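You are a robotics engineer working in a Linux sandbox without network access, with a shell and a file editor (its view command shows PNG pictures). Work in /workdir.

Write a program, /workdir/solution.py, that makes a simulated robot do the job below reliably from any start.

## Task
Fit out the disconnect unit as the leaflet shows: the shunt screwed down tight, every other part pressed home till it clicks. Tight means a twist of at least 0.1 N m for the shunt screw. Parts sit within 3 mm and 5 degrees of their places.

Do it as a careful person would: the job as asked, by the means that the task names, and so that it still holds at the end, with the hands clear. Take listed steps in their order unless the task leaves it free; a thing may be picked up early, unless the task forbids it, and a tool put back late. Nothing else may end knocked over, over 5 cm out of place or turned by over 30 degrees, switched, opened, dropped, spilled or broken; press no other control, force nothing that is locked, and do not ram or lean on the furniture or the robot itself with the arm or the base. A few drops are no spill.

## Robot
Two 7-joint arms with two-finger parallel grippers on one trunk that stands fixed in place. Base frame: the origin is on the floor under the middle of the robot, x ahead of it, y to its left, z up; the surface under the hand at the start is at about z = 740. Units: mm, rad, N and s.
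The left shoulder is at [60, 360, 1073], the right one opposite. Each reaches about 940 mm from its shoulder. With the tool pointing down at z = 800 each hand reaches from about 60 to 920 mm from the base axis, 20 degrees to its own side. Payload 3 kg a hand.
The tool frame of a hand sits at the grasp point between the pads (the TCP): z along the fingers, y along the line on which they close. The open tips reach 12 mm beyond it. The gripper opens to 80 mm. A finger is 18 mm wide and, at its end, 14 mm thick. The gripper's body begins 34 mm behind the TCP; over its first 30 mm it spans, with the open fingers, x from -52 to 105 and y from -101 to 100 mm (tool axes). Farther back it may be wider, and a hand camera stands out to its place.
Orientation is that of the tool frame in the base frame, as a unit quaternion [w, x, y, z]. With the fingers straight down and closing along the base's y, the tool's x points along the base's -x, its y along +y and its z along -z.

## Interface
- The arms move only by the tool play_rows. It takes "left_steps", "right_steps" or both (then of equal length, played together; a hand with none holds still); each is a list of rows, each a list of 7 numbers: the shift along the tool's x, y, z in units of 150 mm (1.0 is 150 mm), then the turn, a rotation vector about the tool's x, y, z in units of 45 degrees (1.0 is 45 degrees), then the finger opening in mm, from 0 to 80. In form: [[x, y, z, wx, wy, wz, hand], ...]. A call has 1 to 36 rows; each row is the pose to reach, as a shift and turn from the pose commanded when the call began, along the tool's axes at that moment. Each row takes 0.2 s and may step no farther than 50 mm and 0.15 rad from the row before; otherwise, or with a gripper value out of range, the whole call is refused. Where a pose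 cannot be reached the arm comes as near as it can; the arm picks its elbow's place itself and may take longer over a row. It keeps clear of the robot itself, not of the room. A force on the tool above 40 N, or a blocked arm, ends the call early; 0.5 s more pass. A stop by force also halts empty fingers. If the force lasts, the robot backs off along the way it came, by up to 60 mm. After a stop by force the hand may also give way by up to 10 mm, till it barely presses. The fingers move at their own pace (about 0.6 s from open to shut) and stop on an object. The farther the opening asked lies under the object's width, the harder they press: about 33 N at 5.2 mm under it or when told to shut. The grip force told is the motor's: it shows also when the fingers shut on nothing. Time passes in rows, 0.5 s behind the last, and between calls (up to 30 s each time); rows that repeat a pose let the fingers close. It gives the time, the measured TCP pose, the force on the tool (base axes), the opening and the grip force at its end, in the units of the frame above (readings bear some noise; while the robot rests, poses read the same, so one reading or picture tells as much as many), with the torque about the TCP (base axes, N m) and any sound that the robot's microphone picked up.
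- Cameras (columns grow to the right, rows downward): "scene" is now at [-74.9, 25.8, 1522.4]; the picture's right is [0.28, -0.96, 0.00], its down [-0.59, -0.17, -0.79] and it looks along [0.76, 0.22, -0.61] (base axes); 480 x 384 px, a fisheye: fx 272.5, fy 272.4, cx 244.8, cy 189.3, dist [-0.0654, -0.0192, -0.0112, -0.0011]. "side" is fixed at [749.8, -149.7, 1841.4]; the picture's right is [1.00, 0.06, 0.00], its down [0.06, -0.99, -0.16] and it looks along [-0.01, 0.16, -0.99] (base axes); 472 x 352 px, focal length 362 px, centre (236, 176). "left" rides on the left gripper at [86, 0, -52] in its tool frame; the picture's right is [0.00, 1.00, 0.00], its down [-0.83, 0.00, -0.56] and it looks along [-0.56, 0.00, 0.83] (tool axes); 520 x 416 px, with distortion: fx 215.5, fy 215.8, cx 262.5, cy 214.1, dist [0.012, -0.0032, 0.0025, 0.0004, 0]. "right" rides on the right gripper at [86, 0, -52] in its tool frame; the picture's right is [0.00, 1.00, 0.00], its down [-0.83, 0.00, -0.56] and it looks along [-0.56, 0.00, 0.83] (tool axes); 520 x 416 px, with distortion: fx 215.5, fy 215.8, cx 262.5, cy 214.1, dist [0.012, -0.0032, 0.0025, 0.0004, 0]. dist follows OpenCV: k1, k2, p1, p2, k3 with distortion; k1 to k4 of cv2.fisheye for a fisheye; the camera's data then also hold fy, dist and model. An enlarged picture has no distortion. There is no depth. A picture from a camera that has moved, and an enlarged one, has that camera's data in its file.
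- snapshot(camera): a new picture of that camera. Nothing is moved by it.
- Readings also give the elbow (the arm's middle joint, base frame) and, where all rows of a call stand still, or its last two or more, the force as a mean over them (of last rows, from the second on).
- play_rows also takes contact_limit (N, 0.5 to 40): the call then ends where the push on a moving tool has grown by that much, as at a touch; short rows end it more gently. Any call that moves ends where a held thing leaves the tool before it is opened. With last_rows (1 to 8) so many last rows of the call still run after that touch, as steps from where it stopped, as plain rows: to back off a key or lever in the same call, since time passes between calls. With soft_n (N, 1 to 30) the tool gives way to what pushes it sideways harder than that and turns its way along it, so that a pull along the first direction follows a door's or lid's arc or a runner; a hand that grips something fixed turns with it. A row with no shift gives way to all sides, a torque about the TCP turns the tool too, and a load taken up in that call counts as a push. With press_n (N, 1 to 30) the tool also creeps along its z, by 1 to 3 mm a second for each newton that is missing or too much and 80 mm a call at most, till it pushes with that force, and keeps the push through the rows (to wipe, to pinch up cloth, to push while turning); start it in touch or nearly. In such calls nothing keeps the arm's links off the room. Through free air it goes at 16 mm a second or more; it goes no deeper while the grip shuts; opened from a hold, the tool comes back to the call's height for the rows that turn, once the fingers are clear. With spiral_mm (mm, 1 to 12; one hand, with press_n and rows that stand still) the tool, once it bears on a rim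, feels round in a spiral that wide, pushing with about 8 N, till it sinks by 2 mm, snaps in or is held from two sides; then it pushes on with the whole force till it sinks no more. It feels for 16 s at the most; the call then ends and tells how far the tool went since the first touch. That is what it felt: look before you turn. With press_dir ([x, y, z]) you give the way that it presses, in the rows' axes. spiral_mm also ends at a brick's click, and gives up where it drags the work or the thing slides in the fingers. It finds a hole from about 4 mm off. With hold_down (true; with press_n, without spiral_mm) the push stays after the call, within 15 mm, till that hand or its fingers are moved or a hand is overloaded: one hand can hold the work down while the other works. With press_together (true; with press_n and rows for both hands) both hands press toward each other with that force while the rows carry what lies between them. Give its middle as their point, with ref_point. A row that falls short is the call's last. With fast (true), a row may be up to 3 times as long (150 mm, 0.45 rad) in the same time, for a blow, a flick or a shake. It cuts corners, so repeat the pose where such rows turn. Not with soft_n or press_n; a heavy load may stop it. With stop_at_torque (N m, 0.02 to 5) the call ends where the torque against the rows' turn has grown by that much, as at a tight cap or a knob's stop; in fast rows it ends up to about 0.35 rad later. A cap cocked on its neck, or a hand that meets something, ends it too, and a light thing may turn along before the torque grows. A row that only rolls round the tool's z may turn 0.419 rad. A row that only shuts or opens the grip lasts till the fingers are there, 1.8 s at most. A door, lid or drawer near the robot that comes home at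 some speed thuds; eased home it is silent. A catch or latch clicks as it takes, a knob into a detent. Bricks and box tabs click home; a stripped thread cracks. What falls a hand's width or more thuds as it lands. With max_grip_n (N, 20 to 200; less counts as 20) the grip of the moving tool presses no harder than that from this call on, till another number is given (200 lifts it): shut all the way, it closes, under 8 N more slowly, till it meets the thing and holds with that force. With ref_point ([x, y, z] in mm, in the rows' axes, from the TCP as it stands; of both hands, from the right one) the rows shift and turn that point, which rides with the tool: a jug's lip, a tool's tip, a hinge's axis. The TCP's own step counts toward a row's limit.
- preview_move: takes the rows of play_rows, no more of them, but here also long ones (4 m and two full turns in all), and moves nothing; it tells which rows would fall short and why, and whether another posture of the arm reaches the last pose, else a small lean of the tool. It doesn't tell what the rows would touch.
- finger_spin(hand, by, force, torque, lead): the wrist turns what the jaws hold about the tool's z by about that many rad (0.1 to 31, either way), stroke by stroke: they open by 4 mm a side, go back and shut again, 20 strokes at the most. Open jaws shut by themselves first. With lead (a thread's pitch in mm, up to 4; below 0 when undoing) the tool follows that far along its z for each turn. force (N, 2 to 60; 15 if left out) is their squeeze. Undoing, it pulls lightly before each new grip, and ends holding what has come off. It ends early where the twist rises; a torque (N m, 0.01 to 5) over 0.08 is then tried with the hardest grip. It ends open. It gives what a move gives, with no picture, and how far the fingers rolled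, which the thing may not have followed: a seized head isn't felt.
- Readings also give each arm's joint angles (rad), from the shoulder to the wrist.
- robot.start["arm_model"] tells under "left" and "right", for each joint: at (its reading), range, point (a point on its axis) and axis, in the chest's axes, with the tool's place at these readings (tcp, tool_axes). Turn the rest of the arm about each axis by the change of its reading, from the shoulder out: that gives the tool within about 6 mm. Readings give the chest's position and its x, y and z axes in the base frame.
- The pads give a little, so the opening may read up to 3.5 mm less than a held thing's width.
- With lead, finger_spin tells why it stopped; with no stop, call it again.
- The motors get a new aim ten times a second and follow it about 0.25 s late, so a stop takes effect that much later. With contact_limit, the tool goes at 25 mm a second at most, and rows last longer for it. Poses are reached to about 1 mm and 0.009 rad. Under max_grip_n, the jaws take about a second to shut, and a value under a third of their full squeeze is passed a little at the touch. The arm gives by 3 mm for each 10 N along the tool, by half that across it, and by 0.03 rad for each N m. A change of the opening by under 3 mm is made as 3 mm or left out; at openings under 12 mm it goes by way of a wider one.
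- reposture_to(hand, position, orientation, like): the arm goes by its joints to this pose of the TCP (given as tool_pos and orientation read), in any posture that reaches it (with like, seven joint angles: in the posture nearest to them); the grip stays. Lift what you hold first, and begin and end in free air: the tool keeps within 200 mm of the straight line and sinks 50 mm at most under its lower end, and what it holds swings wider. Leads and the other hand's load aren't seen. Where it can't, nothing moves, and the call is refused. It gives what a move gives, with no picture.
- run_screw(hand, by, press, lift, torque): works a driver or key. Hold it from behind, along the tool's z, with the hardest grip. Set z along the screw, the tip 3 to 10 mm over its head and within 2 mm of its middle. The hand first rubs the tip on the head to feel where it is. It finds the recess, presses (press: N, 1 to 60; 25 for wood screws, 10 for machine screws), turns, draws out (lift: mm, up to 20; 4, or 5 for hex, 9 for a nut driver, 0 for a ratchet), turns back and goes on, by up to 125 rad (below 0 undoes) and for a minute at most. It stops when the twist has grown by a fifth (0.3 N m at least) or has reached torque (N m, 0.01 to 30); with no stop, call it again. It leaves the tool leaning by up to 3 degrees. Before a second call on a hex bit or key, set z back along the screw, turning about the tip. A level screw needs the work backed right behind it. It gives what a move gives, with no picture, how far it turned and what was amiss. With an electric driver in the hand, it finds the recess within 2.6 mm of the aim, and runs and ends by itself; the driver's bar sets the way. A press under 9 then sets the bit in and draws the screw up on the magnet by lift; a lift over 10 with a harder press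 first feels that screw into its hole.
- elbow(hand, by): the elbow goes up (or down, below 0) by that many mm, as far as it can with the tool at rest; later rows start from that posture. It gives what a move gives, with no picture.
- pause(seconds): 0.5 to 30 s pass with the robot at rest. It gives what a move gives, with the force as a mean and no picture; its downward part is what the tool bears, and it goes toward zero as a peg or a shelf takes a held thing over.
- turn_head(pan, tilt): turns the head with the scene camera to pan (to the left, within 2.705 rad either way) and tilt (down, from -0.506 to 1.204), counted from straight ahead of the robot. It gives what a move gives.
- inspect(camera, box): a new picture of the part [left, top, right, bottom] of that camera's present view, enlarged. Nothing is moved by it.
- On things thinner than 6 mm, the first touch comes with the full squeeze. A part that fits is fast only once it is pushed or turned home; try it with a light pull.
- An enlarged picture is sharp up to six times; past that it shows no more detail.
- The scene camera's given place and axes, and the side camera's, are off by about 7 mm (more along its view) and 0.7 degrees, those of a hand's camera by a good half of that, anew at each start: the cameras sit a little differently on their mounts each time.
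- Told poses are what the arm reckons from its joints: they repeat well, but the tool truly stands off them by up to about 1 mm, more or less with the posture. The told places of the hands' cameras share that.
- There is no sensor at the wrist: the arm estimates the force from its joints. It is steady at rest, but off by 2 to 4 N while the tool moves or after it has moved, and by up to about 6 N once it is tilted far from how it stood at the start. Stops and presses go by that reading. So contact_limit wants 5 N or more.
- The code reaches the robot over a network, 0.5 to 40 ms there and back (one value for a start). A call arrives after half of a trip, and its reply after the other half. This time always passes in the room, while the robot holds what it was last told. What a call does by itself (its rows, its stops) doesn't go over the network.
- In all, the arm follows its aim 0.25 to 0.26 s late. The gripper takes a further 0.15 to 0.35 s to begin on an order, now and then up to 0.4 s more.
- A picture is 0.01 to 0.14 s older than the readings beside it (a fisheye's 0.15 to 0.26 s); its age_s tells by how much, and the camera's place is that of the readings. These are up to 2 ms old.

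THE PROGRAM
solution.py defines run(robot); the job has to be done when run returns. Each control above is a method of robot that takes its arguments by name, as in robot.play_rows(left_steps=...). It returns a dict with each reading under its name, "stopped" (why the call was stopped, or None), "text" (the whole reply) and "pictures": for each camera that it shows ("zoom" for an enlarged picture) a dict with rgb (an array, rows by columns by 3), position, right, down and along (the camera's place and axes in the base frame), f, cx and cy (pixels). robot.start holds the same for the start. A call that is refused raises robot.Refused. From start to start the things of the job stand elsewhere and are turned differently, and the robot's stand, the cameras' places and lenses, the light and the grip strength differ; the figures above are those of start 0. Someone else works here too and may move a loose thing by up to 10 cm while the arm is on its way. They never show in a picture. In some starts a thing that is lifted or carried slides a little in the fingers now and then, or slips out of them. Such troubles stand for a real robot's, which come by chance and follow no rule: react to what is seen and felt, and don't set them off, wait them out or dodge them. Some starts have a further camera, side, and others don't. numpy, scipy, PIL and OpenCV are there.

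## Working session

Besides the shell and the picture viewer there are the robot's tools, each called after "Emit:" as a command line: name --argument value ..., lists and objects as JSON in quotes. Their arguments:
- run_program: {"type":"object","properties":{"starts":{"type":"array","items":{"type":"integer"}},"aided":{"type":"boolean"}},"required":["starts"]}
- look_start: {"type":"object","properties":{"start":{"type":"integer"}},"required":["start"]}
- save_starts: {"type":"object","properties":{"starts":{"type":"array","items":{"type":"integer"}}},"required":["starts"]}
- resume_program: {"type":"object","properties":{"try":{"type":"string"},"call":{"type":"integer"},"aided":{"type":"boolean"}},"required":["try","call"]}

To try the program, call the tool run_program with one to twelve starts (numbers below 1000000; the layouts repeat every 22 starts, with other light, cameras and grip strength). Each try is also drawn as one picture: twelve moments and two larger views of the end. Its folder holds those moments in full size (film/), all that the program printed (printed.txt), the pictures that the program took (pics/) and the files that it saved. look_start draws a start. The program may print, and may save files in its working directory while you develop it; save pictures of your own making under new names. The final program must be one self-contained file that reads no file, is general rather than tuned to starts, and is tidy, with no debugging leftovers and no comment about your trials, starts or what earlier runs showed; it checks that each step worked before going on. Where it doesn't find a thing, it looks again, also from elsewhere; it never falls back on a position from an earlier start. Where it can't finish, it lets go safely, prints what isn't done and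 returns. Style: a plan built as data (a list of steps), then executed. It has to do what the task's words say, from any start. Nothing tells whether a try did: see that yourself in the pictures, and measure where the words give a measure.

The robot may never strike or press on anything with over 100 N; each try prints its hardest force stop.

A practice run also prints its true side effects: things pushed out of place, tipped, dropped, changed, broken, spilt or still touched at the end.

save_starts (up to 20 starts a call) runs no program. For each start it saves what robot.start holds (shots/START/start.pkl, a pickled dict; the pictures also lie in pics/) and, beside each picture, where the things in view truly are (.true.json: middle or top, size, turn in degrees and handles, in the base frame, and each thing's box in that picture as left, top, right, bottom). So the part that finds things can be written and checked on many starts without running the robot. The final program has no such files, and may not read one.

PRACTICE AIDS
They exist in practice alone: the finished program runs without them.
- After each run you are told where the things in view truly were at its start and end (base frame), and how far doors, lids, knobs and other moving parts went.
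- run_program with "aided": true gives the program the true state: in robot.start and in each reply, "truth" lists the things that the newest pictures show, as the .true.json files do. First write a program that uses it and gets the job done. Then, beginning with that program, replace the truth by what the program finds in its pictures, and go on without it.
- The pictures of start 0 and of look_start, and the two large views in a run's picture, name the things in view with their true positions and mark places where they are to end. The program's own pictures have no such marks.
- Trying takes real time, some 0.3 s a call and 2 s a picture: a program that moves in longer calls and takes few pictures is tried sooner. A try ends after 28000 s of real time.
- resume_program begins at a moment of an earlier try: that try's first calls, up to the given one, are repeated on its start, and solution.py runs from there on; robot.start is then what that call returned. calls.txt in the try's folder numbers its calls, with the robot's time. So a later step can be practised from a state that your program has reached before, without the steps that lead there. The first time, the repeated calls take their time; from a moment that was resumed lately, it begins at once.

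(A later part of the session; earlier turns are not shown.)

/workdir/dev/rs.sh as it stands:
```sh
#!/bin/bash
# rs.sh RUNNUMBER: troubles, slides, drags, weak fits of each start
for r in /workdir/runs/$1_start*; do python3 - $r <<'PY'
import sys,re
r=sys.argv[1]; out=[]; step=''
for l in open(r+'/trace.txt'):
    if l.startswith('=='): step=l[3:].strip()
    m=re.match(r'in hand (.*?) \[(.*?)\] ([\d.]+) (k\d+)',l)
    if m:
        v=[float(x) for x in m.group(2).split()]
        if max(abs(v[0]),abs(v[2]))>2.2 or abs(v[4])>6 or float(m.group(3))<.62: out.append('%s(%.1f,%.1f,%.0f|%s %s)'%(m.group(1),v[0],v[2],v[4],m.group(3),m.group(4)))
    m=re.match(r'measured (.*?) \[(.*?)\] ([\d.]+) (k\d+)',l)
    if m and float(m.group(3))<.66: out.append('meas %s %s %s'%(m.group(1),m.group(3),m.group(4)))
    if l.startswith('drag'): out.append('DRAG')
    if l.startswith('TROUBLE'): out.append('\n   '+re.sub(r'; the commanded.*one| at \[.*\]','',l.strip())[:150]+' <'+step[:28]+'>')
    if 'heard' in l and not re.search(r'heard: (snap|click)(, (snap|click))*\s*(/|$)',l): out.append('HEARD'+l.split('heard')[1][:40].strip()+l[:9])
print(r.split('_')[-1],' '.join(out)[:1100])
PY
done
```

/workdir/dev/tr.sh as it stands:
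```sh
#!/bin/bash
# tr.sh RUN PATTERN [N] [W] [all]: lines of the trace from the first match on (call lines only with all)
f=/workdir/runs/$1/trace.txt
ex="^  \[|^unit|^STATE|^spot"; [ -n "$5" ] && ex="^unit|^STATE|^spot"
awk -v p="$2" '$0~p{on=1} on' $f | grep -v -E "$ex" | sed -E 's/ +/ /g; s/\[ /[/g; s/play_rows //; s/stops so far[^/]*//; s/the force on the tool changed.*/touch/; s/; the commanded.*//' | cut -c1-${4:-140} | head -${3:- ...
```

```bash
cd /workdir; cp -r src dev/src_044; dev/rs.sh 044; dev/tr.sh 044_start231 "== press the cover" 200 150 | grep -v "^joints" | awk '!/^preview/ || !(n++>2)' | head -60; grep -n "40 N" runs/044_start234/trace.txt | cut -c1-220
```

```text
start231 
   TROUBLE 1 the right arm was stopped: stopped in row 2 (right hand): the held thing left the tool call 116 <lay the shunt in its nest> resistor(-0.2,-1.6,-6|0.9 k053) resistor(0.5,1.5,6|0.97 k054) resistor(0.6,1.4,6|0.94 k055) 
   TROUBLE 2 the cover is not to be found call 594 <press the cover home>
start233 
start234 
   TROUBLE 1 the right arm was stopped: stopped in row 14 (right hand): the held thing left the tool call 56 <lay the shunt in its nest> HEARD: thud / stops so far: 1, the hardest at  [84] 19 
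   TROUBLE 2 the right arm was stopped: stopped in row 12 (right hand): the held thing left the tool call 84 <lay the shunt in its nest> driver(3.2,-1.0,-2|0.84 k034) driver(3.1,-0.5,-3|0.87 k054) 
   TROUBLE 3 the left arm was stopped: stopped in row 12 (left hand): the held thing left the tool call 389 <press the orange relay home> meas orange relay 0.0 k075
== press the cover home
TROUBLE 2 the cover is not to be found at ['press_home', 'fetch', 'pick', 'plan_grasp', 'locate'] call 594
== press the cover home
measured cover [0.91 -1.04 0.77 -0.01 -0.08 -0.03] 0.84 k079
seen cover [0.91 -1.04 0.77 -0.01 -0.08 -0.03] tool [832.47 235.59 804.66 -0. 161.92 -90.56] 14
in hand cover [0.08 -0.59 -0.18 0.08 0.24 -0.09] 0.85 k080
in hand cover [0.06 -0.12 -0.03 0.03 -0.07 0.03] 0.84 k081
lowered [0.13 -0.31 2.36] [-1.1 -0.1 -1.5]
pressed cover 12 {} [-0.29 -0.31 1.87] [2. -2.8 9.5] False
pressed cover 24 {} [0.2 -0.8 0.77] [5.1 -6.4 20.8] True
== press the service plug home
measured service plug [-0.77 -1.35 -0.01 0.03 -0.03 0.16] 0.97 k083
seen service plug [-0.77 -1.35 -0.01 0.03 -0.03 0.16] tool [663.18 -421.67 791.79 0. -179.97 169.37] 13
in hand service plug [-0.12 -0.46 -0.06 -0.25 -0.84 0.15] 0.86 k084
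in hand service plug [0.05 -0.08 -0. -0.03 -0.08 -0.01] 0.87 k085
lowered [0.32 0.59 13.11] [-0.5 1. 0.6]
pressed service plug 12 {} [0.12 0.64 12.91] [-3.9 1.1 11.8] False
pressed service plug 24 {} [-1.13 0.64 0.32] [4.2 3.9 23.2] True
== take the hands away
136:  [73] 154.9 play_rows r {'contact_limit': 10} p[590.2, -87.1, 754.6] F[0.6, 0.0, -0.9] o35.1 g0.8 stops so far: 1, the hardest at 40 N / stopped in row 7 (right hand): the force on the tool passed its limit at 40 N 
137:  [74] 155.9 play_rows r  p[589.9, -86.6, 799.6] F[1.8, 1.2, -1.4] o35.1 g0.0 stops so far: 1, the hardest at 40 N
138:  [75] 187.7 play_rows r  p[609.9, -83.2, 799.7] F[0.5, 0.9, -0.3] o79.6 g0.1 stops so far: 1, the hardest at 40 N
142:  [77] 188.6 play_rows r  p[609.7, -82.9, 780.0] F[1.1, 0.1, -0.1] o79.6 g0.0 stops so far: 1, the hardest at 40 N
143:  [78] 190.6 play_rows r {'contact_limit': 10} p[609.9, -83.3, 755.4] F[-0.1, 1.0, 1.9] o79.6 g0.5 stops so far: 1, the hardest at 40 N
144:  [79] 192.4 play_rows r  p[609.9, -83.3, 755.4] F[0.2, 1.2, 1.2] o71.6 g39.1 stops so far: 1, the hardest at 40 N
145:  [80] 193.7 play_rows r {'contact_limit': 12} p[609.7, -83.2, 772.0] F[1.2, 0.1, -1.6] o71.6 g38.9 stops so far: 1, the hardest at 40 N
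146:  [81] 194.6 play_rows r  p[609.4, -83.3, 801.9] F[1.2, 0.1, -2.3] o71.6 g39.1 stops so far: 1, the hardest at 40 N
150:  [84] 198.6 play_rows r  p[666.4, -37.4, 876.6] F[-0.3, 1.0, -1.9] o27.6 g0.0 heard: thud / stops so far: 1, the hardest at 40 N / stopped in row 12 (right hand): the held thing left the tool; the commanded pose is 
153:  [85] 200.1 play_rows l  p[719.7, 470.6, 1070.2] F[0.4, 0.2, 0.6] o35.1 g0.0 stops so far: 1, the hardest at 40 N
154:  [86] 201.2 play_rows r  p[666.4, -37.4, 876.6] F[-1.3, 1.4, -1.2] o0.0 g27.6 stops so far: 1, the hardest at 40 N
180:  [110] 206.7 play_rows r  p[635.5, -79.6, 926.9] F[1.5, 0.7, -0.9] o80.0 g0.1 stops so far: 1, the hardest at 40 N
189:  [119] 276.7 play_rows r  p[626.0, -62.7, 844.4] F[1.0, 0.7, 0.4] o80.0 g0.1 stops so far: 1, the hardest at 40 N
192:  [122] 286.9 play_rows r  p[657.7, -37.9, 844.3] F[1.4, -0.1, 0.5] o80.0 g0.0 stops so far: 1, the hardest at 40 N
196:  [124] 321.9 play_rows r  p[655.8, -76.7, 804.6] F[1.3, 0.5, -0.3] o80.0 g0.0 stops so far: 1, the hardest at 40 N
200:  [126] 323.0 play_rows r  p[655.9, -76.9, 783.0] F[2.3, 1.7, -1.6] o80.0 g0.1 stops so far: 1, the hardest at 40 N
201:  [127] 325.0 play_rows r {'contact_limit': 10} p[655.7, -76.6, 758.2] F[0.9, 0.1, -0.9] o80.0 g0.0 stops so far: 1, the hardest at 40 N
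202:  [128] 326.6 play_rows r  p[655.5, -76.9, 758.1] F[-0.1, 0.0, 0.0] o71.8 g38.9 stops so far: 1, the hardest at 40 N
203:  [129] 327.9 play_rows r {'contact_limit': 12} p[656.0, -76.4, 774.3] F[0.8, 0.2, -1.8] o71.8 g39.0 stops so far: 1, the hardest at 40 N
204:  [130] 328.9 play_rows r  p[655.6, -77.5, 804.9] F[1.4, 0.9, -2.5] o71.8 g38.8 stops so far: 1, the hardest at 40 N
208:  [133] 338.0 play_rows r  p[659.4, -39.1, 915.1] F[-0.6, -0.2, -4.8] o71.8 g39.3 stops so far: 1, the hardest at 40 N
209:  [134] 338.7 play_rows r  p[659.3, -39.1, 915.2] F[-0.5, -0.1, -4.7] o71.8 g39.0 stops so far: 1, the hardest at 40 N
213:  [137] 342.7 play_rows l  p[659.3, 80.7, 968.7] F[-2.9, 1.9, 1.9] o35.1 g0.0 stops so far: 1, the hardest at 40 N
215:  [138] 343.8 play_rows l  p[659.8, 21.5, 942.9] F[-0.9, 2.3, 1.7] o35.1 g0.0 stops so far: 1, the hardest at 40 N
217:  [140] 344.7 play_rows l  p[659.7, 11.4, 937.6] F[-1.6, 0.9, 1.2] o35.1 g0.1 stops so far: 1, the hardest at 40 N
218:  [141] 347.0 play_rows l {'contact_limit': 10} p[659.3, -21.6, 923.6] F[-0.9, 1.3, 1.8] o35.1 g0.0 stops so far: 1, the hardest at 40 N
219:  [142] 348.3 play_rows l  p[659.6, -20.8, 923.5] F[-0.2, 1.9, 1.9] o25.5 g38.9 stops so far: 1, the hardest at 40 N
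220:  [143] 349.6 play_rows r  p[659.8, -38.8, 915.0] F[-1.4, 0.6, -3.0] o80.0 g0.0 stops so far: 1, the hardest at 40 N
221:  [144] 352.2 play_rows r  p[660.6, -148.5, 915.4] F[-1.5, 1.4, -2.8] o80.0 g0.0 stops so far: 1, the hardest at 40 N
222:  [145] 355.6 play_rows r  p[720.3, -470.1, 1071.1] F[0.6, 1.6, -1.0] o80.0 g0.0 stops so far: 1, the hardest at 40 N
224:  [147] 362.2 play_rows l  p[731.4, -54.7, 834.1] F[0.9, 1.1, 2.5] o25.5 g38.6 stops so far: 1, the hardest at 40 N
227:  [149] 363.2 play_rows l  p[731.5, -54.9, 834.4] F[0.7, 0.9, 2.4] o25.5 g38.9 stops so far: 1, the hardest at 40 N
230:  [151] 364.2 play_rows l  p[732.2, -55.4, 812.5] F[1.9, 0.8, 1.4] o25.5 g39.4 stops so far: 1, the hardest at 40 N
231:  [152] 364.9 play_rows l  p[731.7, -56.3, 812.1] F[1.4, 1.3, 2.0] o25.5 g38.7 stops so far: 1, the hardest at 40 N
232:  [153] 365.8 play_rows l  p[732.8, -55.4, 812.3] F[1.4, 0.7, 1.4] o25.5 g38.8 stops so far: 1, the hardest at 40 N
233:  [154] 366.5 play_rows l  p[732.5, -56.5, 812.0] F[1.8, 0.6, 1.6] o25.5 g39.1 stops so far: 1, the hardest at 40 N
234:  [155] 367.9 play_rows l {'contact_limit': 6} p[733.1, -55.9, 810.5] F[0.8, 0.4, 2.1] o25.5 g38.9 stops so far: 1, the hardest at 40 N / stopped in row 4 (left hand): the force on the tool changed by as much as was 
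236:  [156] 369.2 play_rows l  p[732.5, -56.2, 810.6] F[1.0, 0.8, 1.8] o30.4 g0.0 stops so far: 1, the hardest at 40 N
237:  [157] 370.4 play_rows l  p[732.4, -57.1, 830.5] F[1.4, 1.1, -1.5] o30.4 g0.0 stops so far: 1, the hardest at 40 N
238:  [158] 371.1 play_rows l  p[732.4, -56.7, 855.5] F[2.6, 0.4, -0.2] o30.4 g0.1 stops so far: 1, the hardest at 40 N
241:  [159] 378.5 play_rows l  p[716.1, 468.6, 1072.7] F[0.7, 0.7, -0.2] o30.4 g0.1 stops so far: 1, the hardest at 40 N
242:  [160] 381.3 play_rows r  p[634.8, -361.3, 820.4] F[1.5, 0.5, -1.0] o20.3 g0.0 stops so far: 1, the hardest at 40 N
243:  [161] 382.0 play_rows r  p[634.4, -363.6, 819.4] F[1.2, 0.8, 0.2] o20.3 g0.1 stops so far: 1, the hardest at 40 N
247:  [163] 382.9 play_rows r  p[638.5, -359.0, 800.0] F[0.7, -0.4, -0.6] o20.3 g0.1 stops so far: 1, the hardest at 40 N
248:  [164] 384.9 play_rows r {'contact_limit': 10} p[638.8, -359.0, 774.9] F[0.8, -0.1, 2.1] o20.3 g0.0 stops so far: 1, the hardest at 40 N
249:  [165] 386.2 play_rows r  p[638.8, -359.0, 775.1] F[0.3, 0.2, 1.2] o9.7 g38.8 stops so far: 1, the hardest at 40 N
250:  [166] 387.5 play_rows r {'contact_limit': 30} p[638.3, -359.2, 791.4] F[1.2, 0.9, -1.5] o9.7 g38.7 stops so far: 1, the hardest at 40 N
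251:  [167] 388.4 play_rows r  p[638.6, -359.1, 822.0] F[1.0, 0.6, -1.0] o9.7 g39.5 stops so far: 1, the hardest at 40 N
252:  [168] 389.6 play_rows r  p[678.2, -360.0, 821.9] F[1.1, 1.4, -1.7] o9.7 g39.1 stops so far: 1, the hardest at 40 N
253:  [169] 390.3 play_rows r  p[678.7, -357.8, 821.8] F[1.3, 0.2, -0.6] o9.7 g39.0 stops so far: 1, the hardest at 40 N
256:  [171] 394.1 play_rows r  p[731.7, -81.3, 844.9] F[0.6, -1.6, -1.4] o9.7 g39.0 stops so far: 1, the hardest at 40 N
258:  [172] 395.4 play_rows r  p[652.2, -81.6, 845.4] F[1.1, 0.7, -0.9] o9.7 g39.3 stops so far: 1, the hardest at 40 N
261:  [174] 397.0 play_rows r  p[732.3, -81.6, 845.5] F[-0.4, 0.7, -1.0] o9.7 g39.2 stops so far: 1, the hardest at 40 N
264:  [176] 398.0 play_rows r  p[733.0, -82.1, 824.7] F[2.1, 1.5, -0.3] o9.7 g38.5 stops so far: 1, the hardest at 40 N
265:  [177] 398.7 play_rows r  p[734.0, -82.2, 824.6] F[1.9, 1.0, -0.8] o9.7 g39.3 stops so far: 1, the hardest at 40 N
266:  [178] 399.5 play_rows r  p[733.0, -82.0, 824.7] F[2.0, 1.1, -0.4] o9.7 g38.7 stops so far: 1, the hardest at 40 N
267:  [179] 400.2 play_rows r  p[734.0, -82.4, 824.6] F[0.6, 0.8, -1.2] o9.7 g39.6 stops so far: 1, the hardest at 40 N
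268:  [180] 402.6 play_rows r {'contact_limit': 6} p[733.5, -82.2, 809.0] F[0.2, 1.1, -1.1] o9.7 g39.1 stops so far: 1, the hardest at 40 N / stopped in row 9 (right hand): the force on the tool changed by as much as was
270:  [181] 404.0 play_rows r  p[733.5, -82.2, 809.0] F[0.0, 0.7, -0.9] o14.6 g0.0 stops so far: 1, the hardest at 40 N
271:  [182] 405.1 play_rows r  p[733.1, -82.4, 828.6] F[1.1, 0.9, -0.2] o14.6 g0.0 stops so far: 1, the hardest at 40 N
272:  [183] 405.8 play_rows r  p[733.3, -82.7, 853.7] F[0.6, 0.6, -1.0] o14.6 g0.0 stops so far: 1, the hardest at 40 N
275:  [184] 410.5 play_rows r  p[623.9, -335.3, 819.8] F[0.5, 1.2, -0.3] o19.6 g0.1 stops so far: 1, the hardest at 40 N
279:  [186] 411.4 play_rows r  p[627.7, -331.6, 800.7] F[-0.1, 0.7, -0.4] o19.6 g0.2 stops so far: 1, the hardest at 40 N
280:  [187] 413.4 play_rows r {'contact_limit': 10} p[627.5, -331.7, 775.3] F[0.9, 0.0, -0.5] o19.6 g0.0 stops so far: 1, the hardest at 40 N
281:  [188] 414.7 play_rows r  p[627.6, -331.7, 775.4] F[0.9, 0.0, -0.6] o9.7 g38.6 stops so far: 1, the hardest at 40 N
282:  [189] 416.0 play_rows r {'contact_limit': 30} p[627.5, -331.5, 792.8] F[1.1, 0.7, -0.8] o9.7 g39.3 stops so far: 1, the hardest at 40 N
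283:  [190] 416.9 play_rows r  p[628.1, -332.0, 822.0] F[0.6, 0.6, -1.2] o9.7 g39.2 stops so far: 1, the hardest at 40 N
285:  [192] 421.5 play_rows r  p[732.6, -29.7, 844.7] F[0.1, 0.7, 0.1] o9.7 g39.3 stops so far: 1, the hardest at 40 N
287:  [193] 422.8 play_rows r  p[692.1, -29.9, 874.8] F[1.2, 0.7, -0.4] o9.7 g38.7 stops so far: 1, the hardest at 40 N
290:  [195] 424.1 play_rows r  p[732.3, -29.9, 844.5] F[0.3, 0.6, -0.8] o9.7 g39.0 stops so far: 1, the hardest at 40 N
293:  [197] 425.2 play_rows r  p[733.1, -30.6, 824.4] F[1.4, 0.6, -0.5] o9.7 g38.8 stops so far: 1, the hardest at 40 N
294:  [198] 425.9 play_rows r  p[733.1, -30.7, 824.1] F[0.7, 0.3, 0.5] o9.7 g39.3 stops so far: 1, the hardest at 40 N
295:  [199] 426.6 play_rows r  p[734.2, -29.8, 823.8] F[0.6, -1.0, -1.1] o9.7 g38.8 stops so far: 1, the hardest at 40 N
296:  [200] 427.3 play_rows r  p[733.0, -30.4, 823.9] F[1.8, 0.6, -0.6] o9.7 g38.7 stops so far: 1, the hardest at 40 N
297:  [201] 429.4 play_rows r {'contact_limit': 6} p[733.5, -30.3, 809.2] F[1.3, 0.2, -2.5] o9.7 g39.3 stops so far: 1, the hardest at 40 N / stopped in row 8 (right hand): the force on the tool changed by as much as was
299:  [202] 430.7 play_rows r  p[733.7, -30.4, 811.3] F[0.1, 1.8, -0.7] o14.6 g0.1 stops so far: 1, the hardest at 40 N
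300:  [203] 431.8 play_rows r  p[733.3, -30.4, 830.7] F[0.1, 1.1, -0.4] o14.6 g0.0 stops so far: 1, the hardest at 40 N
301:  [204] 432.5 play_rows r  p[733.4, -30.7, 854.5] F[0.1, 0.8, -0.9] o14.6 g0.1 stops so far: 1, the hardest at 40 N
304:  [205] 438.9 play_rows r  p[965.5, -380.6, 996.0] F[-0.6, -0.7, -2.3] o50.5 g0.1 stops so far: 1, the hardest at 40 N
308:  [207] 440.3 play_rows r  p[969.0, -374.9, 997.9] F[0.3, 0.3, -2.1] o50.5 g0.1 stops so far: 1, the hardest at 40 N
309:  [208] 441.0 play_rows r  p[969.2, -375.2, 995.4] F[0.5, 0.2, -1.1] o50.5 g0.0 stops so far: 1, the hardest at 40 N
313:  [210] 442.0 play_rows r  p[969.1, -375.2, 975.8] F[-0.4, 0.1, -1.3] o50.5 g0.1 stops so far: 1, the hardest at 40 N
314:  [211] 443.9 play_rows r {'contact_limit': 10} p[969.1, -375.3, 950.6] F[-0.4, -0.1, -1.8] o50.5 g0.0 stops so far: 1, the hardest at 40 N
315:  [212] 445.5 play_rows r  p[969.1, -375.3, 950.7] F[-0.5, 0.0, -1.9] o42.0 g39.3 stops so far: 1, the hardest at 40 N
316:  [213] 449.2 play_rows r {'contact_limit': 30} p[969.0, -375.7, 1019.3] F[0.8, -1.0, -6.6] o42.0 g39.0 stops so far: 1, the hardest at 40 N
317:  [214] 450.2 play_rows r  p[968.4, -375.0, 1048.6] F[-0.7, -0.3, -4.7] o42.0 g39.0 stops so far: 1, the hardest at 40 N
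321:  [217] 460.4 play_rows r  p[660.7, -30.9, 996.6] F[-0.2, 1.1, -5.5] o42.0 g39.1 stops so far: 1, the hardest at 40 N
322:  [218] 461.1 play_rows r  p[660.6, -31.2, 998.3] F[-0.7, 0.7, -6.1] o42.0 g39.4 stops so far: 1, the hardest at 40 N
326:  [221] 467.0 play_rows l  p[579.3, 46.3, 904.0] F[0.4, 2.8, 1.7] o51.5 g0.1 stops so far: 1, the hardest at 40 N
327:  [222] 467.7 play_rows l  p[582.8, 47.2, 902.5] F[-1.4, 1.2, 1.1] o51.5 g0.1 stops so far: 1, the hardest at 40 N
329:  [223] 468.9 play_rows l  p[628.0, 0.7, 914.0] F[-1.3, 1.9, 0.9] o51.5 g0.1 stops so far: 1, the hardest at 40 N
331:  [225] 469.7 play_rows l  p[633.4, -4.9, 917.3] F[-0.9, 2.2, 0.3] o51.5 g0.1 stops so far: 1, the hardest at 40 N
332:  [226] 472.0 play_rows l {'contact_limit': 10} p[657.8, -30.1, 922.7] F[-1.4, 3.8, 1.3] o51.5 g0.1 stops so far: 1, the hardest at 40 N
333:  [227] 473.9 play_rows l  p[657.7, -30.5, 923.1] F[0.9, 2.2, 0.7] o42.0 g39.3 stops so far: 1, the hardest at 40 N
334:  [228] 475.0 play_rows r  p[660.3, -31.4, 998.7] F[0.8, 0.2, -1.5] o50.9 g0.0 stops so far: 1, the hardest at 40 N
335:  [229] 477.5 play_rows r  p[586.4, -105.7, 1030.3] F[0.6, 0.2, -2.6] o50.9 g0.0 stops so far: 1, the hardest at 40 N
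336:  [230] 481.5 play_rows r  p[720.7, -470.1, 1072.0] F[0.4, 0.3, 0.1] o50.9 g0.1 stops so far: 1, the hardest at 40 N
340:  [233] 483.9 play_rows l  p[659.6, -30.7, 924.8] F[-1.2, 2.1, -3.6] o42.0 g39.3 stops so far: 1, the hardest at 40 N
344:  [236] 488.1 play_rows r  p[660.5, -31.4, 1105.7] F[0.8, 0.2, 1.0] o50.9 g0.0 stops so far: 1, the hardest at 40 N
346:  [237] 489.3 play_rows r  p[660.3, -32.0, 1041.0] F[1.4, -0.1, -0.3] o50.9 g0.1 stops so far: 1, the hardest at 40 N
348:  [239] 490.1 play_rows r  p[661.6, -31.7, 1031.0] F[0.1, 1.2, -0.9] o50.9 g0.0 stops so far: 1, the hardest at 40 N
349:  [240] 492.4 play_rows r {'contact_limit': 10} p[661.4, -31.4, 995.9] F[0.0, 1.3, 0.7] o50.9 g0.0 stops so far: 1, the hardest at 40 N
< truncated lines 131-251 >
... play_rows l  p[700.1, 179.6, 814.6] F[1.8, 0.5, 0.8] o80.0 g0.1 stops so far: 1, the hardest at 40 N
582:  [416] 985.1 play_rows l  p[740.4, 163.9, 873.3] F[1.1, 1.5, 1.7] o80.0 g0.1 stops so far: 1, the hardest at 40 N
586:  [418] 1015.6 play_rows l  p[735.1, 197.4, 814.5] F[0.3, 1.1, 1.3] o36.9 g0.0 stops so far: 1, the hardest at 40 N
590:  [420] 1017.1 play_rows l  p[735.4, 196.5, 794.0] F[-0.5, 0.4, 2.1] o36.9 g0.0 stops so far: 1, the hardest at 40 N
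591:  [421] 1019.0 play_rows l {'contact_limit': 10} p[735.2, 196.9, 768.3] F[-0.2, -0.2, 1.9] o36.9 g0.1 stops so far: 1, the hardest at 40 N
592:  [422] 1020.3 play_rows l  p[735.2, 196.8, 768.2] F[0.0, -0.2, 2.1] o27.2 g39.0 stops so far: 1, the hardest at 40 N
593:  [423] 1021.6 play_rows l {'contact_limit': 12} p[735.0, 196.7, 785.1] F[0.4, 0.8, -0.4] o27.2 g39.3 stops so far: 1, the hardest at 40 N
594:  [424] 1022.6 play_rows l  p[734.8, 196.9, 814.3] F[0.3, 0.6, 1.3] o27.2 g39.4 stops so far: 1, the hardest at 40 N
598:  [427] 1028.4 play_rows l  p[655.1, -20.5, 875.1] F[-1.2, 0.5, 1.0] o27.2 g39.0 stops so far: 1, the hardest at 40 N
602:  [430] 1032.5 play_rows r  p[651.7, -105.7, 970.6] F[-0.3, 1.6, -2.3] o36.7 g0.1 stops so far: 1, the hardest at 40 N
604:  [431] 1033.6 play_rows r  p[659.6, -66.8, 919.9] F[-0.2, 0.4, -1.5] o36.7 g0.0 stops so far: 1, the hardest at 40 N
606:  [433] 1034.5 play_rows r  p[661.4, -60.5, 911.4] F[0.7, 1.2, -1.7] o36.7 g0.0 stops so far: 1, the hardest at 40 N
607:  [434] 1036.8 play_rows r {'contact_limit': 10} p[665.5, -39.3, 884.6] F[0.0, 1.6, -1.6] o36.7 g0.1 stops so far: 1, the hardest at 40 N
608:  [435] 1038.2 play_rows r  p[665.5, -39.4, 884.5] F[0.2, 1.5, -2.0] o27.6 g38.7 stops so far: 1, the hardest at 40 N
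609:  [436] 1039.5 play_rows l  p[654.8, -20.5, 875.1] F[-1.0, 0.8, 0.5] o36.3 g0.1 stops so far: 1, the hardest at 40 N
610:  [437] 1042.0 play_rows l  p[601.1, 73.7, 895.4] F[-0.3, 0.6, 1.0] o36.3 g0.1 stops so far: 1, the hardest at 40 N
611:  [438] 1045.8 play_rows l  p[720.0, 469.9, 1070.8] F[-0.5, 0.0, 1.7] o36.3 g0.2 stops so far: 1, the hardest at 40 N
613:  [440] 1051.0 play_rows r  p[798.6, 37.9, 842.4] F[2.0, 1.1, -1.7] o27.6 g39.0 stops so far: 1, the hardest at 40 N
616:  [442] 1052.0 play_rows r  p[798.6, 37.9, 842.9] F[1.9, 1.0, -1.7] o27.6 g39.7 stops so far: 1, the hardest at 40 N
619:  [444] 1053.1 play_rows r  p[800.3, 37.3, 823.1] F[1.2, -0.6, -1.2] o27.6 g39.3 stops so far: 1, the hardest at 40 N
620:  [445] 1053.8 play_rows r  p[800.0, 37.2, 822.4] F[1.3, -0.6, -1.3] o27.6 g39.3 stops so far: 1, the hardest at 40 N
621:  [446] 1055.2 play_rows r {'contact_limit': 6} p[798.5, 37.2, 816.6] F[-0.9, 0.3, -1.1] o27.6 g38.5 stops so far: 1, the hardest at 40 N / stopped in row 5 (right hand): the force on the tool changed by as much as w
623:  [447] 1059.0 play_rows r {'press_n': 12, 'press_dir': [0.58, -0.09, 0.81]} p[798.1, 37.1, 812.7] F[0.8, 1.0, 11.5] o27.6 g39.0 stops so far: 1, the hardest at 40 N
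625:  [448] 1062.7 play_rows r {'press_n': 24, 'press_dir': [0.59, -0.1, 0.8]} p[798.2, 37.2, 809.8] F[2.7, -0.6, 24.1] o27.6 g39.1 stops so far: 1, the hardest at 40 N
627:  [449] 1066.4 play_rows r {'press_n': 30, 'press_dir': [0.6, -0.1, 0.79]} p[798.3, 37.6, 808.6] F[5.8, 1.1, 28.9] o27.6 g38.7 heard: snap / stops so far: 1, the hardest at 40 N
629:  [450] 1069.2 play_rows r {'press_n': 1.0, 'press_dir': [0.6, -0.09, 0.79]} p[798.7, 37.5, 808.5] F[4.2, 4.3, -0.3] o27.6 g39.3 stops so far: 1, the hardest at 40 N
630:  [451] 1070.3 play_rows r  p[797.8, 38.9, 809.0] F[3.0, 4.8, 2.1] o31.9 g0.1 stops so far: 1, the hardest at 40 N
631:  [452] 1071.4 play_rows r  p[798.4, 36.0, 827.7] F[1.9, 1.1, -2.0] o32.7 g0.1 stops so far: 1, the hardest at 40 N
632:  [453] 1072.3 play_rows r  p[797.9, 36.2, 852.5] F[0.9, 0.1, -1.3] o32.7 g0.1 stops so far: 1, the hardest at 40 N
633:  [454] 1073.0 play_rows r  p[799.2, 36.9, 853.8] F[1.2, 1.1, -1.9] o32.7 g0.1 stops so far: 1, the hardest at 40 N
636:  [455] 1077.9 play_rows r  p[721.3, -470.6, 1069.6] F[0.1, 1.2, -1.2] o32.7 g0.2 stops so far: 1, the hardest at 40 N
637:  [456] 1081.0 play_rows l  p[627.8, 232.8, 818.2] F[0.7, 0.0, 1.9] o18.2 g0.1 stops so far: 1, the hardest at 40 N
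641:  [458] 1082.0 play_rows l  p[629.2, 231.4, 798.8] F[1.4, 0.0, 3.2] o18.2 g0.1 stops so far: 1, the hardest at 40 N
642:  [459] 1083.9 play_rows l {'contact_limit': 10} p[628.9, 231.3, 773.6] F[0.3, 0.4, 2.2] o18.2 g0.0 stops so far: 1, the hardest at 40 N
643:  [460] 1085.2 play_rows l  p[628.9, 231.4, 773.5] F[0.4, 0.4, 2.2] o8.2 g38.8 stops so far: 1, the hardest at 40 N
644:  [461] 1086.5 play_rows l {'contact_limit': 30} p[629.1, 231.6, 790.8] F[0.1, 1.4, -0.1] o8.2 g39.0 stops so far: 1, the hardest at 40 N
645:  [462] 1087.5 play_rows l  p[628.7, 231.7, 820.3] F[1.1, 0.0, 1.3] o8.2 g38.8 stops so far: 1, the hardest at 40 N
647:  [464] 1090.3 play_rows l  p[741.3, 12.0, 838.1] F[-0.3, 1.2, 1.1] o8.2 g39.1 stops so far: 1, the hardest at 40 N
651:  [467] 1092.7 play_rows l  p[741.0, 12.2, 816.2] F[-0.7, 1.6, 2.6] o8.2 g39.7 stops so far: 1, the hardest at 40 N
652:  [468] 1093.4 play_rows l  p[741.0, 12.3, 816.4] F[-0.7, 1.7, 2.6] o8.2 g39.2 stops so far: 1, the hardest at 40 N
653:  [469] 1094.1 play_rows l  p[741.2, 11.1, 816.6] F[0.6, 0.8, 1.8] o8.2 g39.6 stops so far: 1, the hardest at 40 N
654:  [470] 1094.9 play_rows l  p[741.2, 11.3, 816.5] F[0.6, 0.8, 1.9] o8.2 g39.4 stops so far: 1, the hardest at 40 N
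655:  [471] 1096.4 play_rows l {'contact_limit': 6} p[741.9, 11.2, 810.6] F[1.0, -0.5, 1.9] o8.2 g39.1 stops so far: 1, the hardest at 40 N / stopped in row 5 (left hand): the force on the tool changed by as much as was 
657:  [472] 1100.1 play_rows l {'press_n': 12, 'press_dir': [-0.18, -0.08, 0.98]} p[741.3, 11.2, 809.2] F[2.0, -2.1, 10.4] o8.2 g39.3 stops so far: 1, the hardest at 40 N
659:  [473] 1103.9 play_rows l {'press_n': 24, 'press_dir': [-0.18, -0.09, 0.98]} p[741.1, 11.7, 803.5] F[5.0, -1.7, 23.8] o8.2 g39.3 heard: snap / stops so far: 1, the hardest at 40 N
661:  [474] 1106.6 play_rows l {'press_n': 3.9, 'press_dir': [-0.18, -0.09, 0.98]} p[741.2, 11.7, 803.5] F[7.1, -4.5, 2.6] o8.2 g39.1 stops so far: 1, the hardest at 40 N
662:  [475] 1108.3 play_rows l  p[741.2, 11.7, 803.5] F[1.1, -0.2, 2.7] o13.1 g0.0 stops so far: 1, the hardest at 40 N
663:  [476] 1109.5 play_rows l  p[739.1, 12.3, 822.7] F[-0.2, 1.0, 0.1] o13.1 g0.0 stops so far: 1, the hardest at 40 N
664:  [477] 1110.2 play_rows l  p[740.1, 11.9, 847.7] F[1.4, 0.0, 1.5] o13.1 g0.0 stops so far: 1, the hardest at 40 N
667:  [478] 1113.1 play_rows l  p[623.0, 266.9, 819.1] F[2.1, 0.4, 1.4] o18.2 g0.1 stops so far: 1, the hardest at 40 N
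668:  [479] 1113.8 play_rows l  p[625.2, 266.5, 818.2] F[-0.9, 0.3, 1.7] o18.2 g0.1 stops so far: 1, the hardest at 40 N
672:  [481] 1114.7 play_rows l  p[626.3, 265.9, 798.9] F[1.1, 0.0, 1.9] o18.2 g0.0 stops so far: 1, the hardest at 40 N
673:  [482] 1116.7 play_rows l {'contact_limit': 10} p[625.6, 266.0, 772.7] F[0.9, 0.6, 2.6] o18.2 g0.1 stops so far: 1, the hardest at 40 N
674:  [483] 1118.0 play_rows l  p[625.7, 265.9, 772.9] F[0.2, 0.1, 2.3] o8.2 g39.2 stops so far: 1, the hardest at 40 N
675:  [484] 1119.3 play_rows l {'contact_limit': 30} p[625.6, 265.6, 789.9] F[-0.6, 0.6, 1.0] o8.2 g39.3 stops so far: 1, the hardest at 40 N
676:  [485] 1120.2 play_rows l  p[625.7, 265.9, 819.5] F[1.6, -0.6, 0.5] o8.2 g39.4 stops so far: 1, the hardest at 40 N
678:  [487] 1123.1 play_rows l  p[740.5, 41.6, 837.7] F[0.1, 0.7, 0.8] o8.2 g39.0 stops so far: 1, the hardest at 40 N
682:  [490] 1124.3 play_rows l  p[740.7, 41.4, 816.1] F[2.0, -0.7, 2.0] o8.2 g38.7 stops so far: 1, the hardest at 40 N
683:  [491] 1125.1 play_rows l  p[741.9, 42.5, 816.1] F[1.1, -0.1, 2.1] o8.2 g38.7 stops so far: 1, the hardest at 40 N
684:  [492] 1125.8 play_rows l  p[741.6, 41.2, 816.0] F[0.8, 0.8, 2.2] o8.2 g38.6 stops so far: 1, the hardest at 40 N
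685:  [493] 1126.5 play_rows l  p[740.8, 42.4, 816.2] F[0.8, 0.3, 1.8] o8.2 g38.8 stops so far: 1, the hardest at 40 N
686:  [494] 1128.1 play_rows l {'contact_limit': 6} p[741.7, 41.5, 809.9] F[0.5, -0.7, 1.6] o8.2 g38.4 stops so far: 1, the hardest at 40 N / stopped in row 5 (left hand): the force on the tool changed by as much as was 
688:  [495] 1131.8 play_rows l {'press_n': 12, 'press_dir': [-0.18, -0.08, 0.98]} p[741.5, 41.6, 808.7] F[-0.1, -0.2, 12.7] o8.2 g39.2 stops so far: 1, the hardest at 40 N
690:  [496] 1135.6 play_rows l {'press_n': 24, 'press_dir': [-0.19, -0.08, 0.98]} p[741.4, 41.6, 802.8] F[4.3, -2.7, 23.5] o8.2 g39.0 heard: snap / stops so far: 1, the hardest at 40 N
692:  [497] 1138.3 play_rows l {'press_n': 3.8, 'press_dir': [-0.19, -0.09, 0.98]} p[741.5, 41.5, 802.8] F[6.2, -3.7, 2.4] o8.2 g39.2 stops so far: 1, the hardest at 40 N
693:  [498] 1140.0 play_rows l  p[741.5, 41.5, 802.8] F[1.0, 0.2, 2.9] o13.1 g0.0 stops so far: 1, the hardest at 40 N
694:  [499] 1141.2 play_rows l  p[740.2, 42.6, 821.8] F[1.2, 1.0, 0.2] o13.1 g0.0 stops so far: 1, the hardest at 40 N
695:  [500] 1141.9 play_rows l  p[739.4, 43.0, 846.1] F[0.2, 0.0, 0.1] o13.1 g0.1 stops so far: 1, the hardest at 40 N
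696:  [501] 1142.6 play_rows l  p[742.4, 41.2, 849.2] F[0.4, 1.9, -0.4] o13.1 g0.0 stops so far: 1, the hardest at 40 N
697:  [502] 1143.3 play_rows l  p[740.8, 41.4, 847.6] F[1.2, 0.2, 1.2] o13.1 g0.0 stops so far: 1, the hardest at 40 N
700:  [503] 1146.3 play_rows l  p[867.2, 269.9, 849.4] F[-0.6, -0.3, 2.7] o65.2 g0.0 stops so far: 1, the hardest at 40 N
704:  [505] 1147.3 play_rows l  p[869.2, 267.9, 829.7] F[0.7, -0.7, 0.6] o65.2 g0.0 stops so far: 1, the hardest at 40 N
705:  [506] 1149.3 play_rows l {'contact_limit': 10} p[869.5, 268.6, 804.2] F[-0.2, 0.6, 2.4] o65.2 g0.2 stops so far: 1, the hardest at 40 N
706:  [507] 1151.1 play_rows l  p[869.3, 268.5, 804.2] F[1.0, -0.2, 1.8] o56.0 g39.1 stops so far: 1, the hardest at 40 N
707:  [508] 1152.4 play_rows l {'contact_limit': 30} p[869.7, 269.0, 821.8] F[0.7, 0.0, -2.1] o56.0 g39.4 stops so far: 1, the hardest at 40 N
708:  [509] 1153.4 play_rows l  p[869.1, 268.8, 851.1] F[0.1, 0.5, -1.9] o56.0 g38.9 stops so far: 1, the hardest at 40 N
710:  [511] 1160.9 play_rows l  p[769.0, -46.0, 904.1] F[1.1, 0.1, -0.5] o56.0 g38.7 stops so far: 1, the hardest at 40 N
713:  [513] 1165.0 play_rows l  p[768.9, -46.3, 904.4] F[0.8, -0.1, -0.6] o56.0 g38.9 stops so far: 1, the hardest at 40 N
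716:  [515] 1166.0 play_rows l  p[769.2, -45.5, 883.1] F[0.4, -0.4, 1.1] o56.0 g39.2 stops so far: 1, the hardest at 40 N
717:  [516] 1170.9 play_rows l {'contact_limit': 6} p[768.7, -46.2, 835.5] F[0.9, -1.5, 0.8] o56.0 g39.1 stops so far: 1, the hardest at 40 N / stopped in row 22 (left hand): the force on the tool changed by as much as w
719:  [517] 1174.7 play_rows l {'press_n': 12, 'press_dir': [-0.43, -0.1, 0.9]} p[768.8, -46.1, 835.2] F[1.3, -2.4, 10.3] o56.0 g38.6 stops so far: 1, the hardest at 40 N
721:  [518] 1178.4 play_rows l {'press_n': 24, 'press_dir': [-0.43, -0.1, 0.9]} p[769.1, -46.6, 834.1] F[4.2, -3.3, 22.4] o56.0 g39.2 heard: snap / stops so far: 1, the hardest at 40 N
723:  [519] 1181.1 play_rows l {'press_n': 3.1, 'press_dir': [-0.44, -0.1, 0.89]} p[769.1, -46.6, 834.1] F[3.1, -4.8, 0.9] o56.0 g38.9 stops so far: 1, the hardest at 40 N
724:  [520] 1182.5 play_rows l  p[769.6, -45.4, 833.7] F[0.6, -1.2, 4.3] o61.0 g0.0 stops so far: 1, the hardest at 40 N
725:  [521] 1183.6 play_rows l  p[769.3, -45.2, 853.2] F[1.6, 0.1, 0.2] o61.0 g0.0 stops so far: 1, the hardest at 40 N
726:  [522] 1184.3 play_rows l  p[769.4, -44.9, 878.3] F[1.3, 0.4, 0.5] o61.0 g0.1 stops so far: 1, the hardest at 40 N
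727:  [523] 1185.0 play_rows l  p[768.9, -47.1, 878.8] F[1.2, 0.4, 1.2] o61.0 g0.0 stops so far: 1, the hardest at 40 N
730:  [524] 1189.7 play_rows l  p[718.6, 468.6, 1071.6] F[-0.6, 0.4, 0.8] o61.0 g0.1 stops so far: 1, the hardest at 40 N
731:  [525] 1192.4 play_rows r  p[650.9, -405.0, 837.1] F[1.3, 0.7, -0.6] o21.7 g0.0 stops so far: 1, the hardest at 40 N
735:  [527] 1193.6 play_rows r  p[656.5, -401.9, 837.3] F[-0.2, -0.3, 0.1] o21.7 g0.0 stops so far: 1, the hardest at 40 N
739:  [529] 1194.6 play_rows r  p[656.0, -402.7, 817.9] F[0.6, 1.1, -1.6] o21.7 g0.0 stops so far: 1, the hardest at 40 N
740:  [530] 1196.5 play_rows r {'contact_limit': 10} p[656.2, -401.6, 792.1] F[0.0, 0.6, 0.2] o21.7 g0.0 stops so far: 1, the hardest at 40 N
741:  [531] 1197.8 play_rows r  p[656.3, -401.6, 792.3] F[-0.1, 0.5, 0.4] o12.9 g38.8 stops so far: 1, the hardest at 40 N
742:  [532] 1199.6 play_rows r {'contact_limit': 30} p[656.1, -402.1, 820.4] F[0.2, 1.4, -2.2] o12.9 g38.2 stops so far: 1, the hardest at 40 N
743:  [533] 1200.5 play_rows r  p[656.0, -402.0, 850.5] F[1.5, 0.1, -2.1] o12.9 g39.1 stops so far: 1, the hardest at 40 N
745:  [535] 1207.1 play_rows r  p[770.1, -134.5, 894.2] F[1.1, 0.7, -1.3] o12.9 g38.7 stops so far: 1, the hardest at 40 N
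748:  [537] 1209.2 play_rows r  p[770.1, -134.7, 894.3] F[1.1, 0.6, -1.3] o12.9 g39.2 stops so far: 1, the hardest at 40 N
751:  [539] 1210.2 play_rows r  p[769.6, -135.5, 873.3] F[-0.2, 1.0, -0.8] o12.9 g38.9 stops so far: 1, the hardest at 40 N
752:  [540] 1210.9 play_rows r  p[769.7, -135.4, 873.5] F[0.4, 1.1, -0.5] o12.9 g39.1 stops so far: 1, the hardest at 40 N
753:  [541] 1211.6 play_rows r  p[770.1, -134.5, 873.1] F[0.3, 1.3, -0.6] o12.9 g39.1 stops so far: 1, the hardest at 40 N
754:  [542] 1212.4 play_rows r  p[770.1, -134.5, 873.2] F[0.2, 1.3, -0.8] o12.9 g38.9 stops so far: 1, the hardest at 40 N
755:  [543] 1214.6 play_rows r {'contact_limit': 6} p[770.3, -135.1, 860.8] F[0.4, 1.1, 0.1] o12.9 g39.2 stops so far: 1, the hardest at 40 N / stopped in row 9 (right hand): the force on the tool changed by as much as w
757:  [544] 1218.3 play_rows r {'press_n': 12, 'press_dir': [-0.21, 0.06, 0.98]} p[768.7, -134.9, 853.2] F[0.9, 0.6, 11.0] o12.9 g38.7 stops so far: 1, the hardest at 40 N
759:  [545] 1222.1 play_rows r {'press_n': 24, 'press_dir': [-0.21, 0.06, 0.98]} p[768.8, -134.9, 847.6] F[3.6, -0.3, 23.1] o12.9 g39.1 heard: snap / stops so far: 1, the hardest at 40 N
761:  [546] 1224.8 play_rows r {'press_n': 1.2, 'press_dir': [-0.22, 0.06, 0.97]} p[768.8, -134.9, 847.6] F[7.2, 1.2, 0.1] o12.9 g39.3 stops so far: 1, the hardest at 40 N
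762:  [547] 1226.5 play_rows r  p[768.8, -134.9, 847.6] F[1.0, -0.1, 0.9] o18.1 g0.0 stops so far: 1, the hardest at 40 N
763:  [548] 1227.7 play_rows r  p[767.5, -135.8, 866.3] F[0.8, 0.3, -0.7] o18.1 g0.0 stops so far: 1, the hardest at 40 N
764:  [549] 1228.5 play_rows r  p[767.8, -135.9, 891.8] F[-0.3, 0.5, -1.1] o18.1 g0.1 stops so far: 1, the hardest at 40 N
765:  [550] 1229.3 play_rows r  p[768.2, -134.2, 892.9] F[0.5, 0.4, -2.1] o18.1 g0.1 stops so far: 1, the hardest at 40 N
768:  [551] 1232.7 play_rows r  p[719.7, -469.3, 1070.7] F[0.6, 0.9, -0.1] o18.1 g0.1 stops so far: 1, the hardest at 40 N
```

```bash
cd /workdir && ls runs | tail -5 && grep "spot cover" runs/044_start231/trace.txt | head -40 | cut -c1-220
```

```text
043_start232
043_start234
044_start231
044_start233
044_start234
spot cover [ 762.16   79.37  741.21 -179.62] 0.23
spot cover [760.63  80.7  739.8  -90.66] 0.07
spot cover [761.83  79.29 739.95  -2.89] 0.11
spot cover [761.24  79.22 740.16  89.98] 0.09
spot cover [ 769.87   68.42  739.93 -173.23] 0.15
spot cover [769.44  65.07 739.91 -83.13] 0.1
spot cover [773.03  68.61 740.2    5.57] 0.11
spot cover [768.88  69.28 739.8   95.45] 0.06
spot cover [ 801.46   64.36  740.1  -165.81] 0.1
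spot cover [803.15  65.22 740.35 -74.38] 0.04
spot cover [802.96  65.02 740.02  13.87] 0.05
spot cover [800.85  64.36 740.02 105.85] 0.07
spot cover [760.61 206.31 739.47  88.38] 0.21
spot cover [ 760.74  204.8   740.07 -176.76] 0.01
spot cover [760.76 206.68 740.08 -90.79] 0.09
spot cover [763.24 207.49 740.29  -0.35] 0.04
spot cover [748.86 107.63 740.46 -66.34] 0.12
spot cover [748.74 105.55 740.16  21.15] 0.07
spot cover [748.09 105.47 740.04 113.77] 0.03
spot cover [ 750.    105.84  740.32 -154.73] 0.04
spot cover [739.17  97.57 740.84 -77.27] 0.18
spot cover [741.32  95.03 740.18   8.78] 0.07
spot cover [739.43  98.32 739.81 105.42] 0.05
spot cover [ 739.77   92.98  740.08 -166.4 ] 0.05
spot cover [760.84 227.16 739.87  88.48] 0.21
spot cover [760.66 226.77 740.01 179.87] 0.0
spot cover [760.95 227.01 740.05 -90.38] 0.09
spot cover [763.41 227.77 740.28  -0.59] 0.07
spot cover [624.53 236.73 740.15  92.49] 0.12
spot cover [ 625.69  234.82  739.95 -173.18] 0.02
spot cover [624.3  237.15 740.17 -76.53] 0.13
spot cover [624.08 235.47 740.02   2.91] 0.01
spot cover [897.13 170.62 740.58  -0.69] 0.16
spot cover [897.2  172.19 740.06  91.55] 0.0
spot cover [ 899.34  170.98  740.21 -177.07] 0.05
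spot cover [897.22 172.2  740.06 -88.47] 0.0
spot cover [897.68 199.05 740.23  -0.84] 0.14
spot cover [897.58 199.48 739.83  87.28] 0.0
spot cover [899.31 199.81 739.95 177.58] 0.0
spot cover [897.56 199.49 739.83 -92.77] 0.0
```

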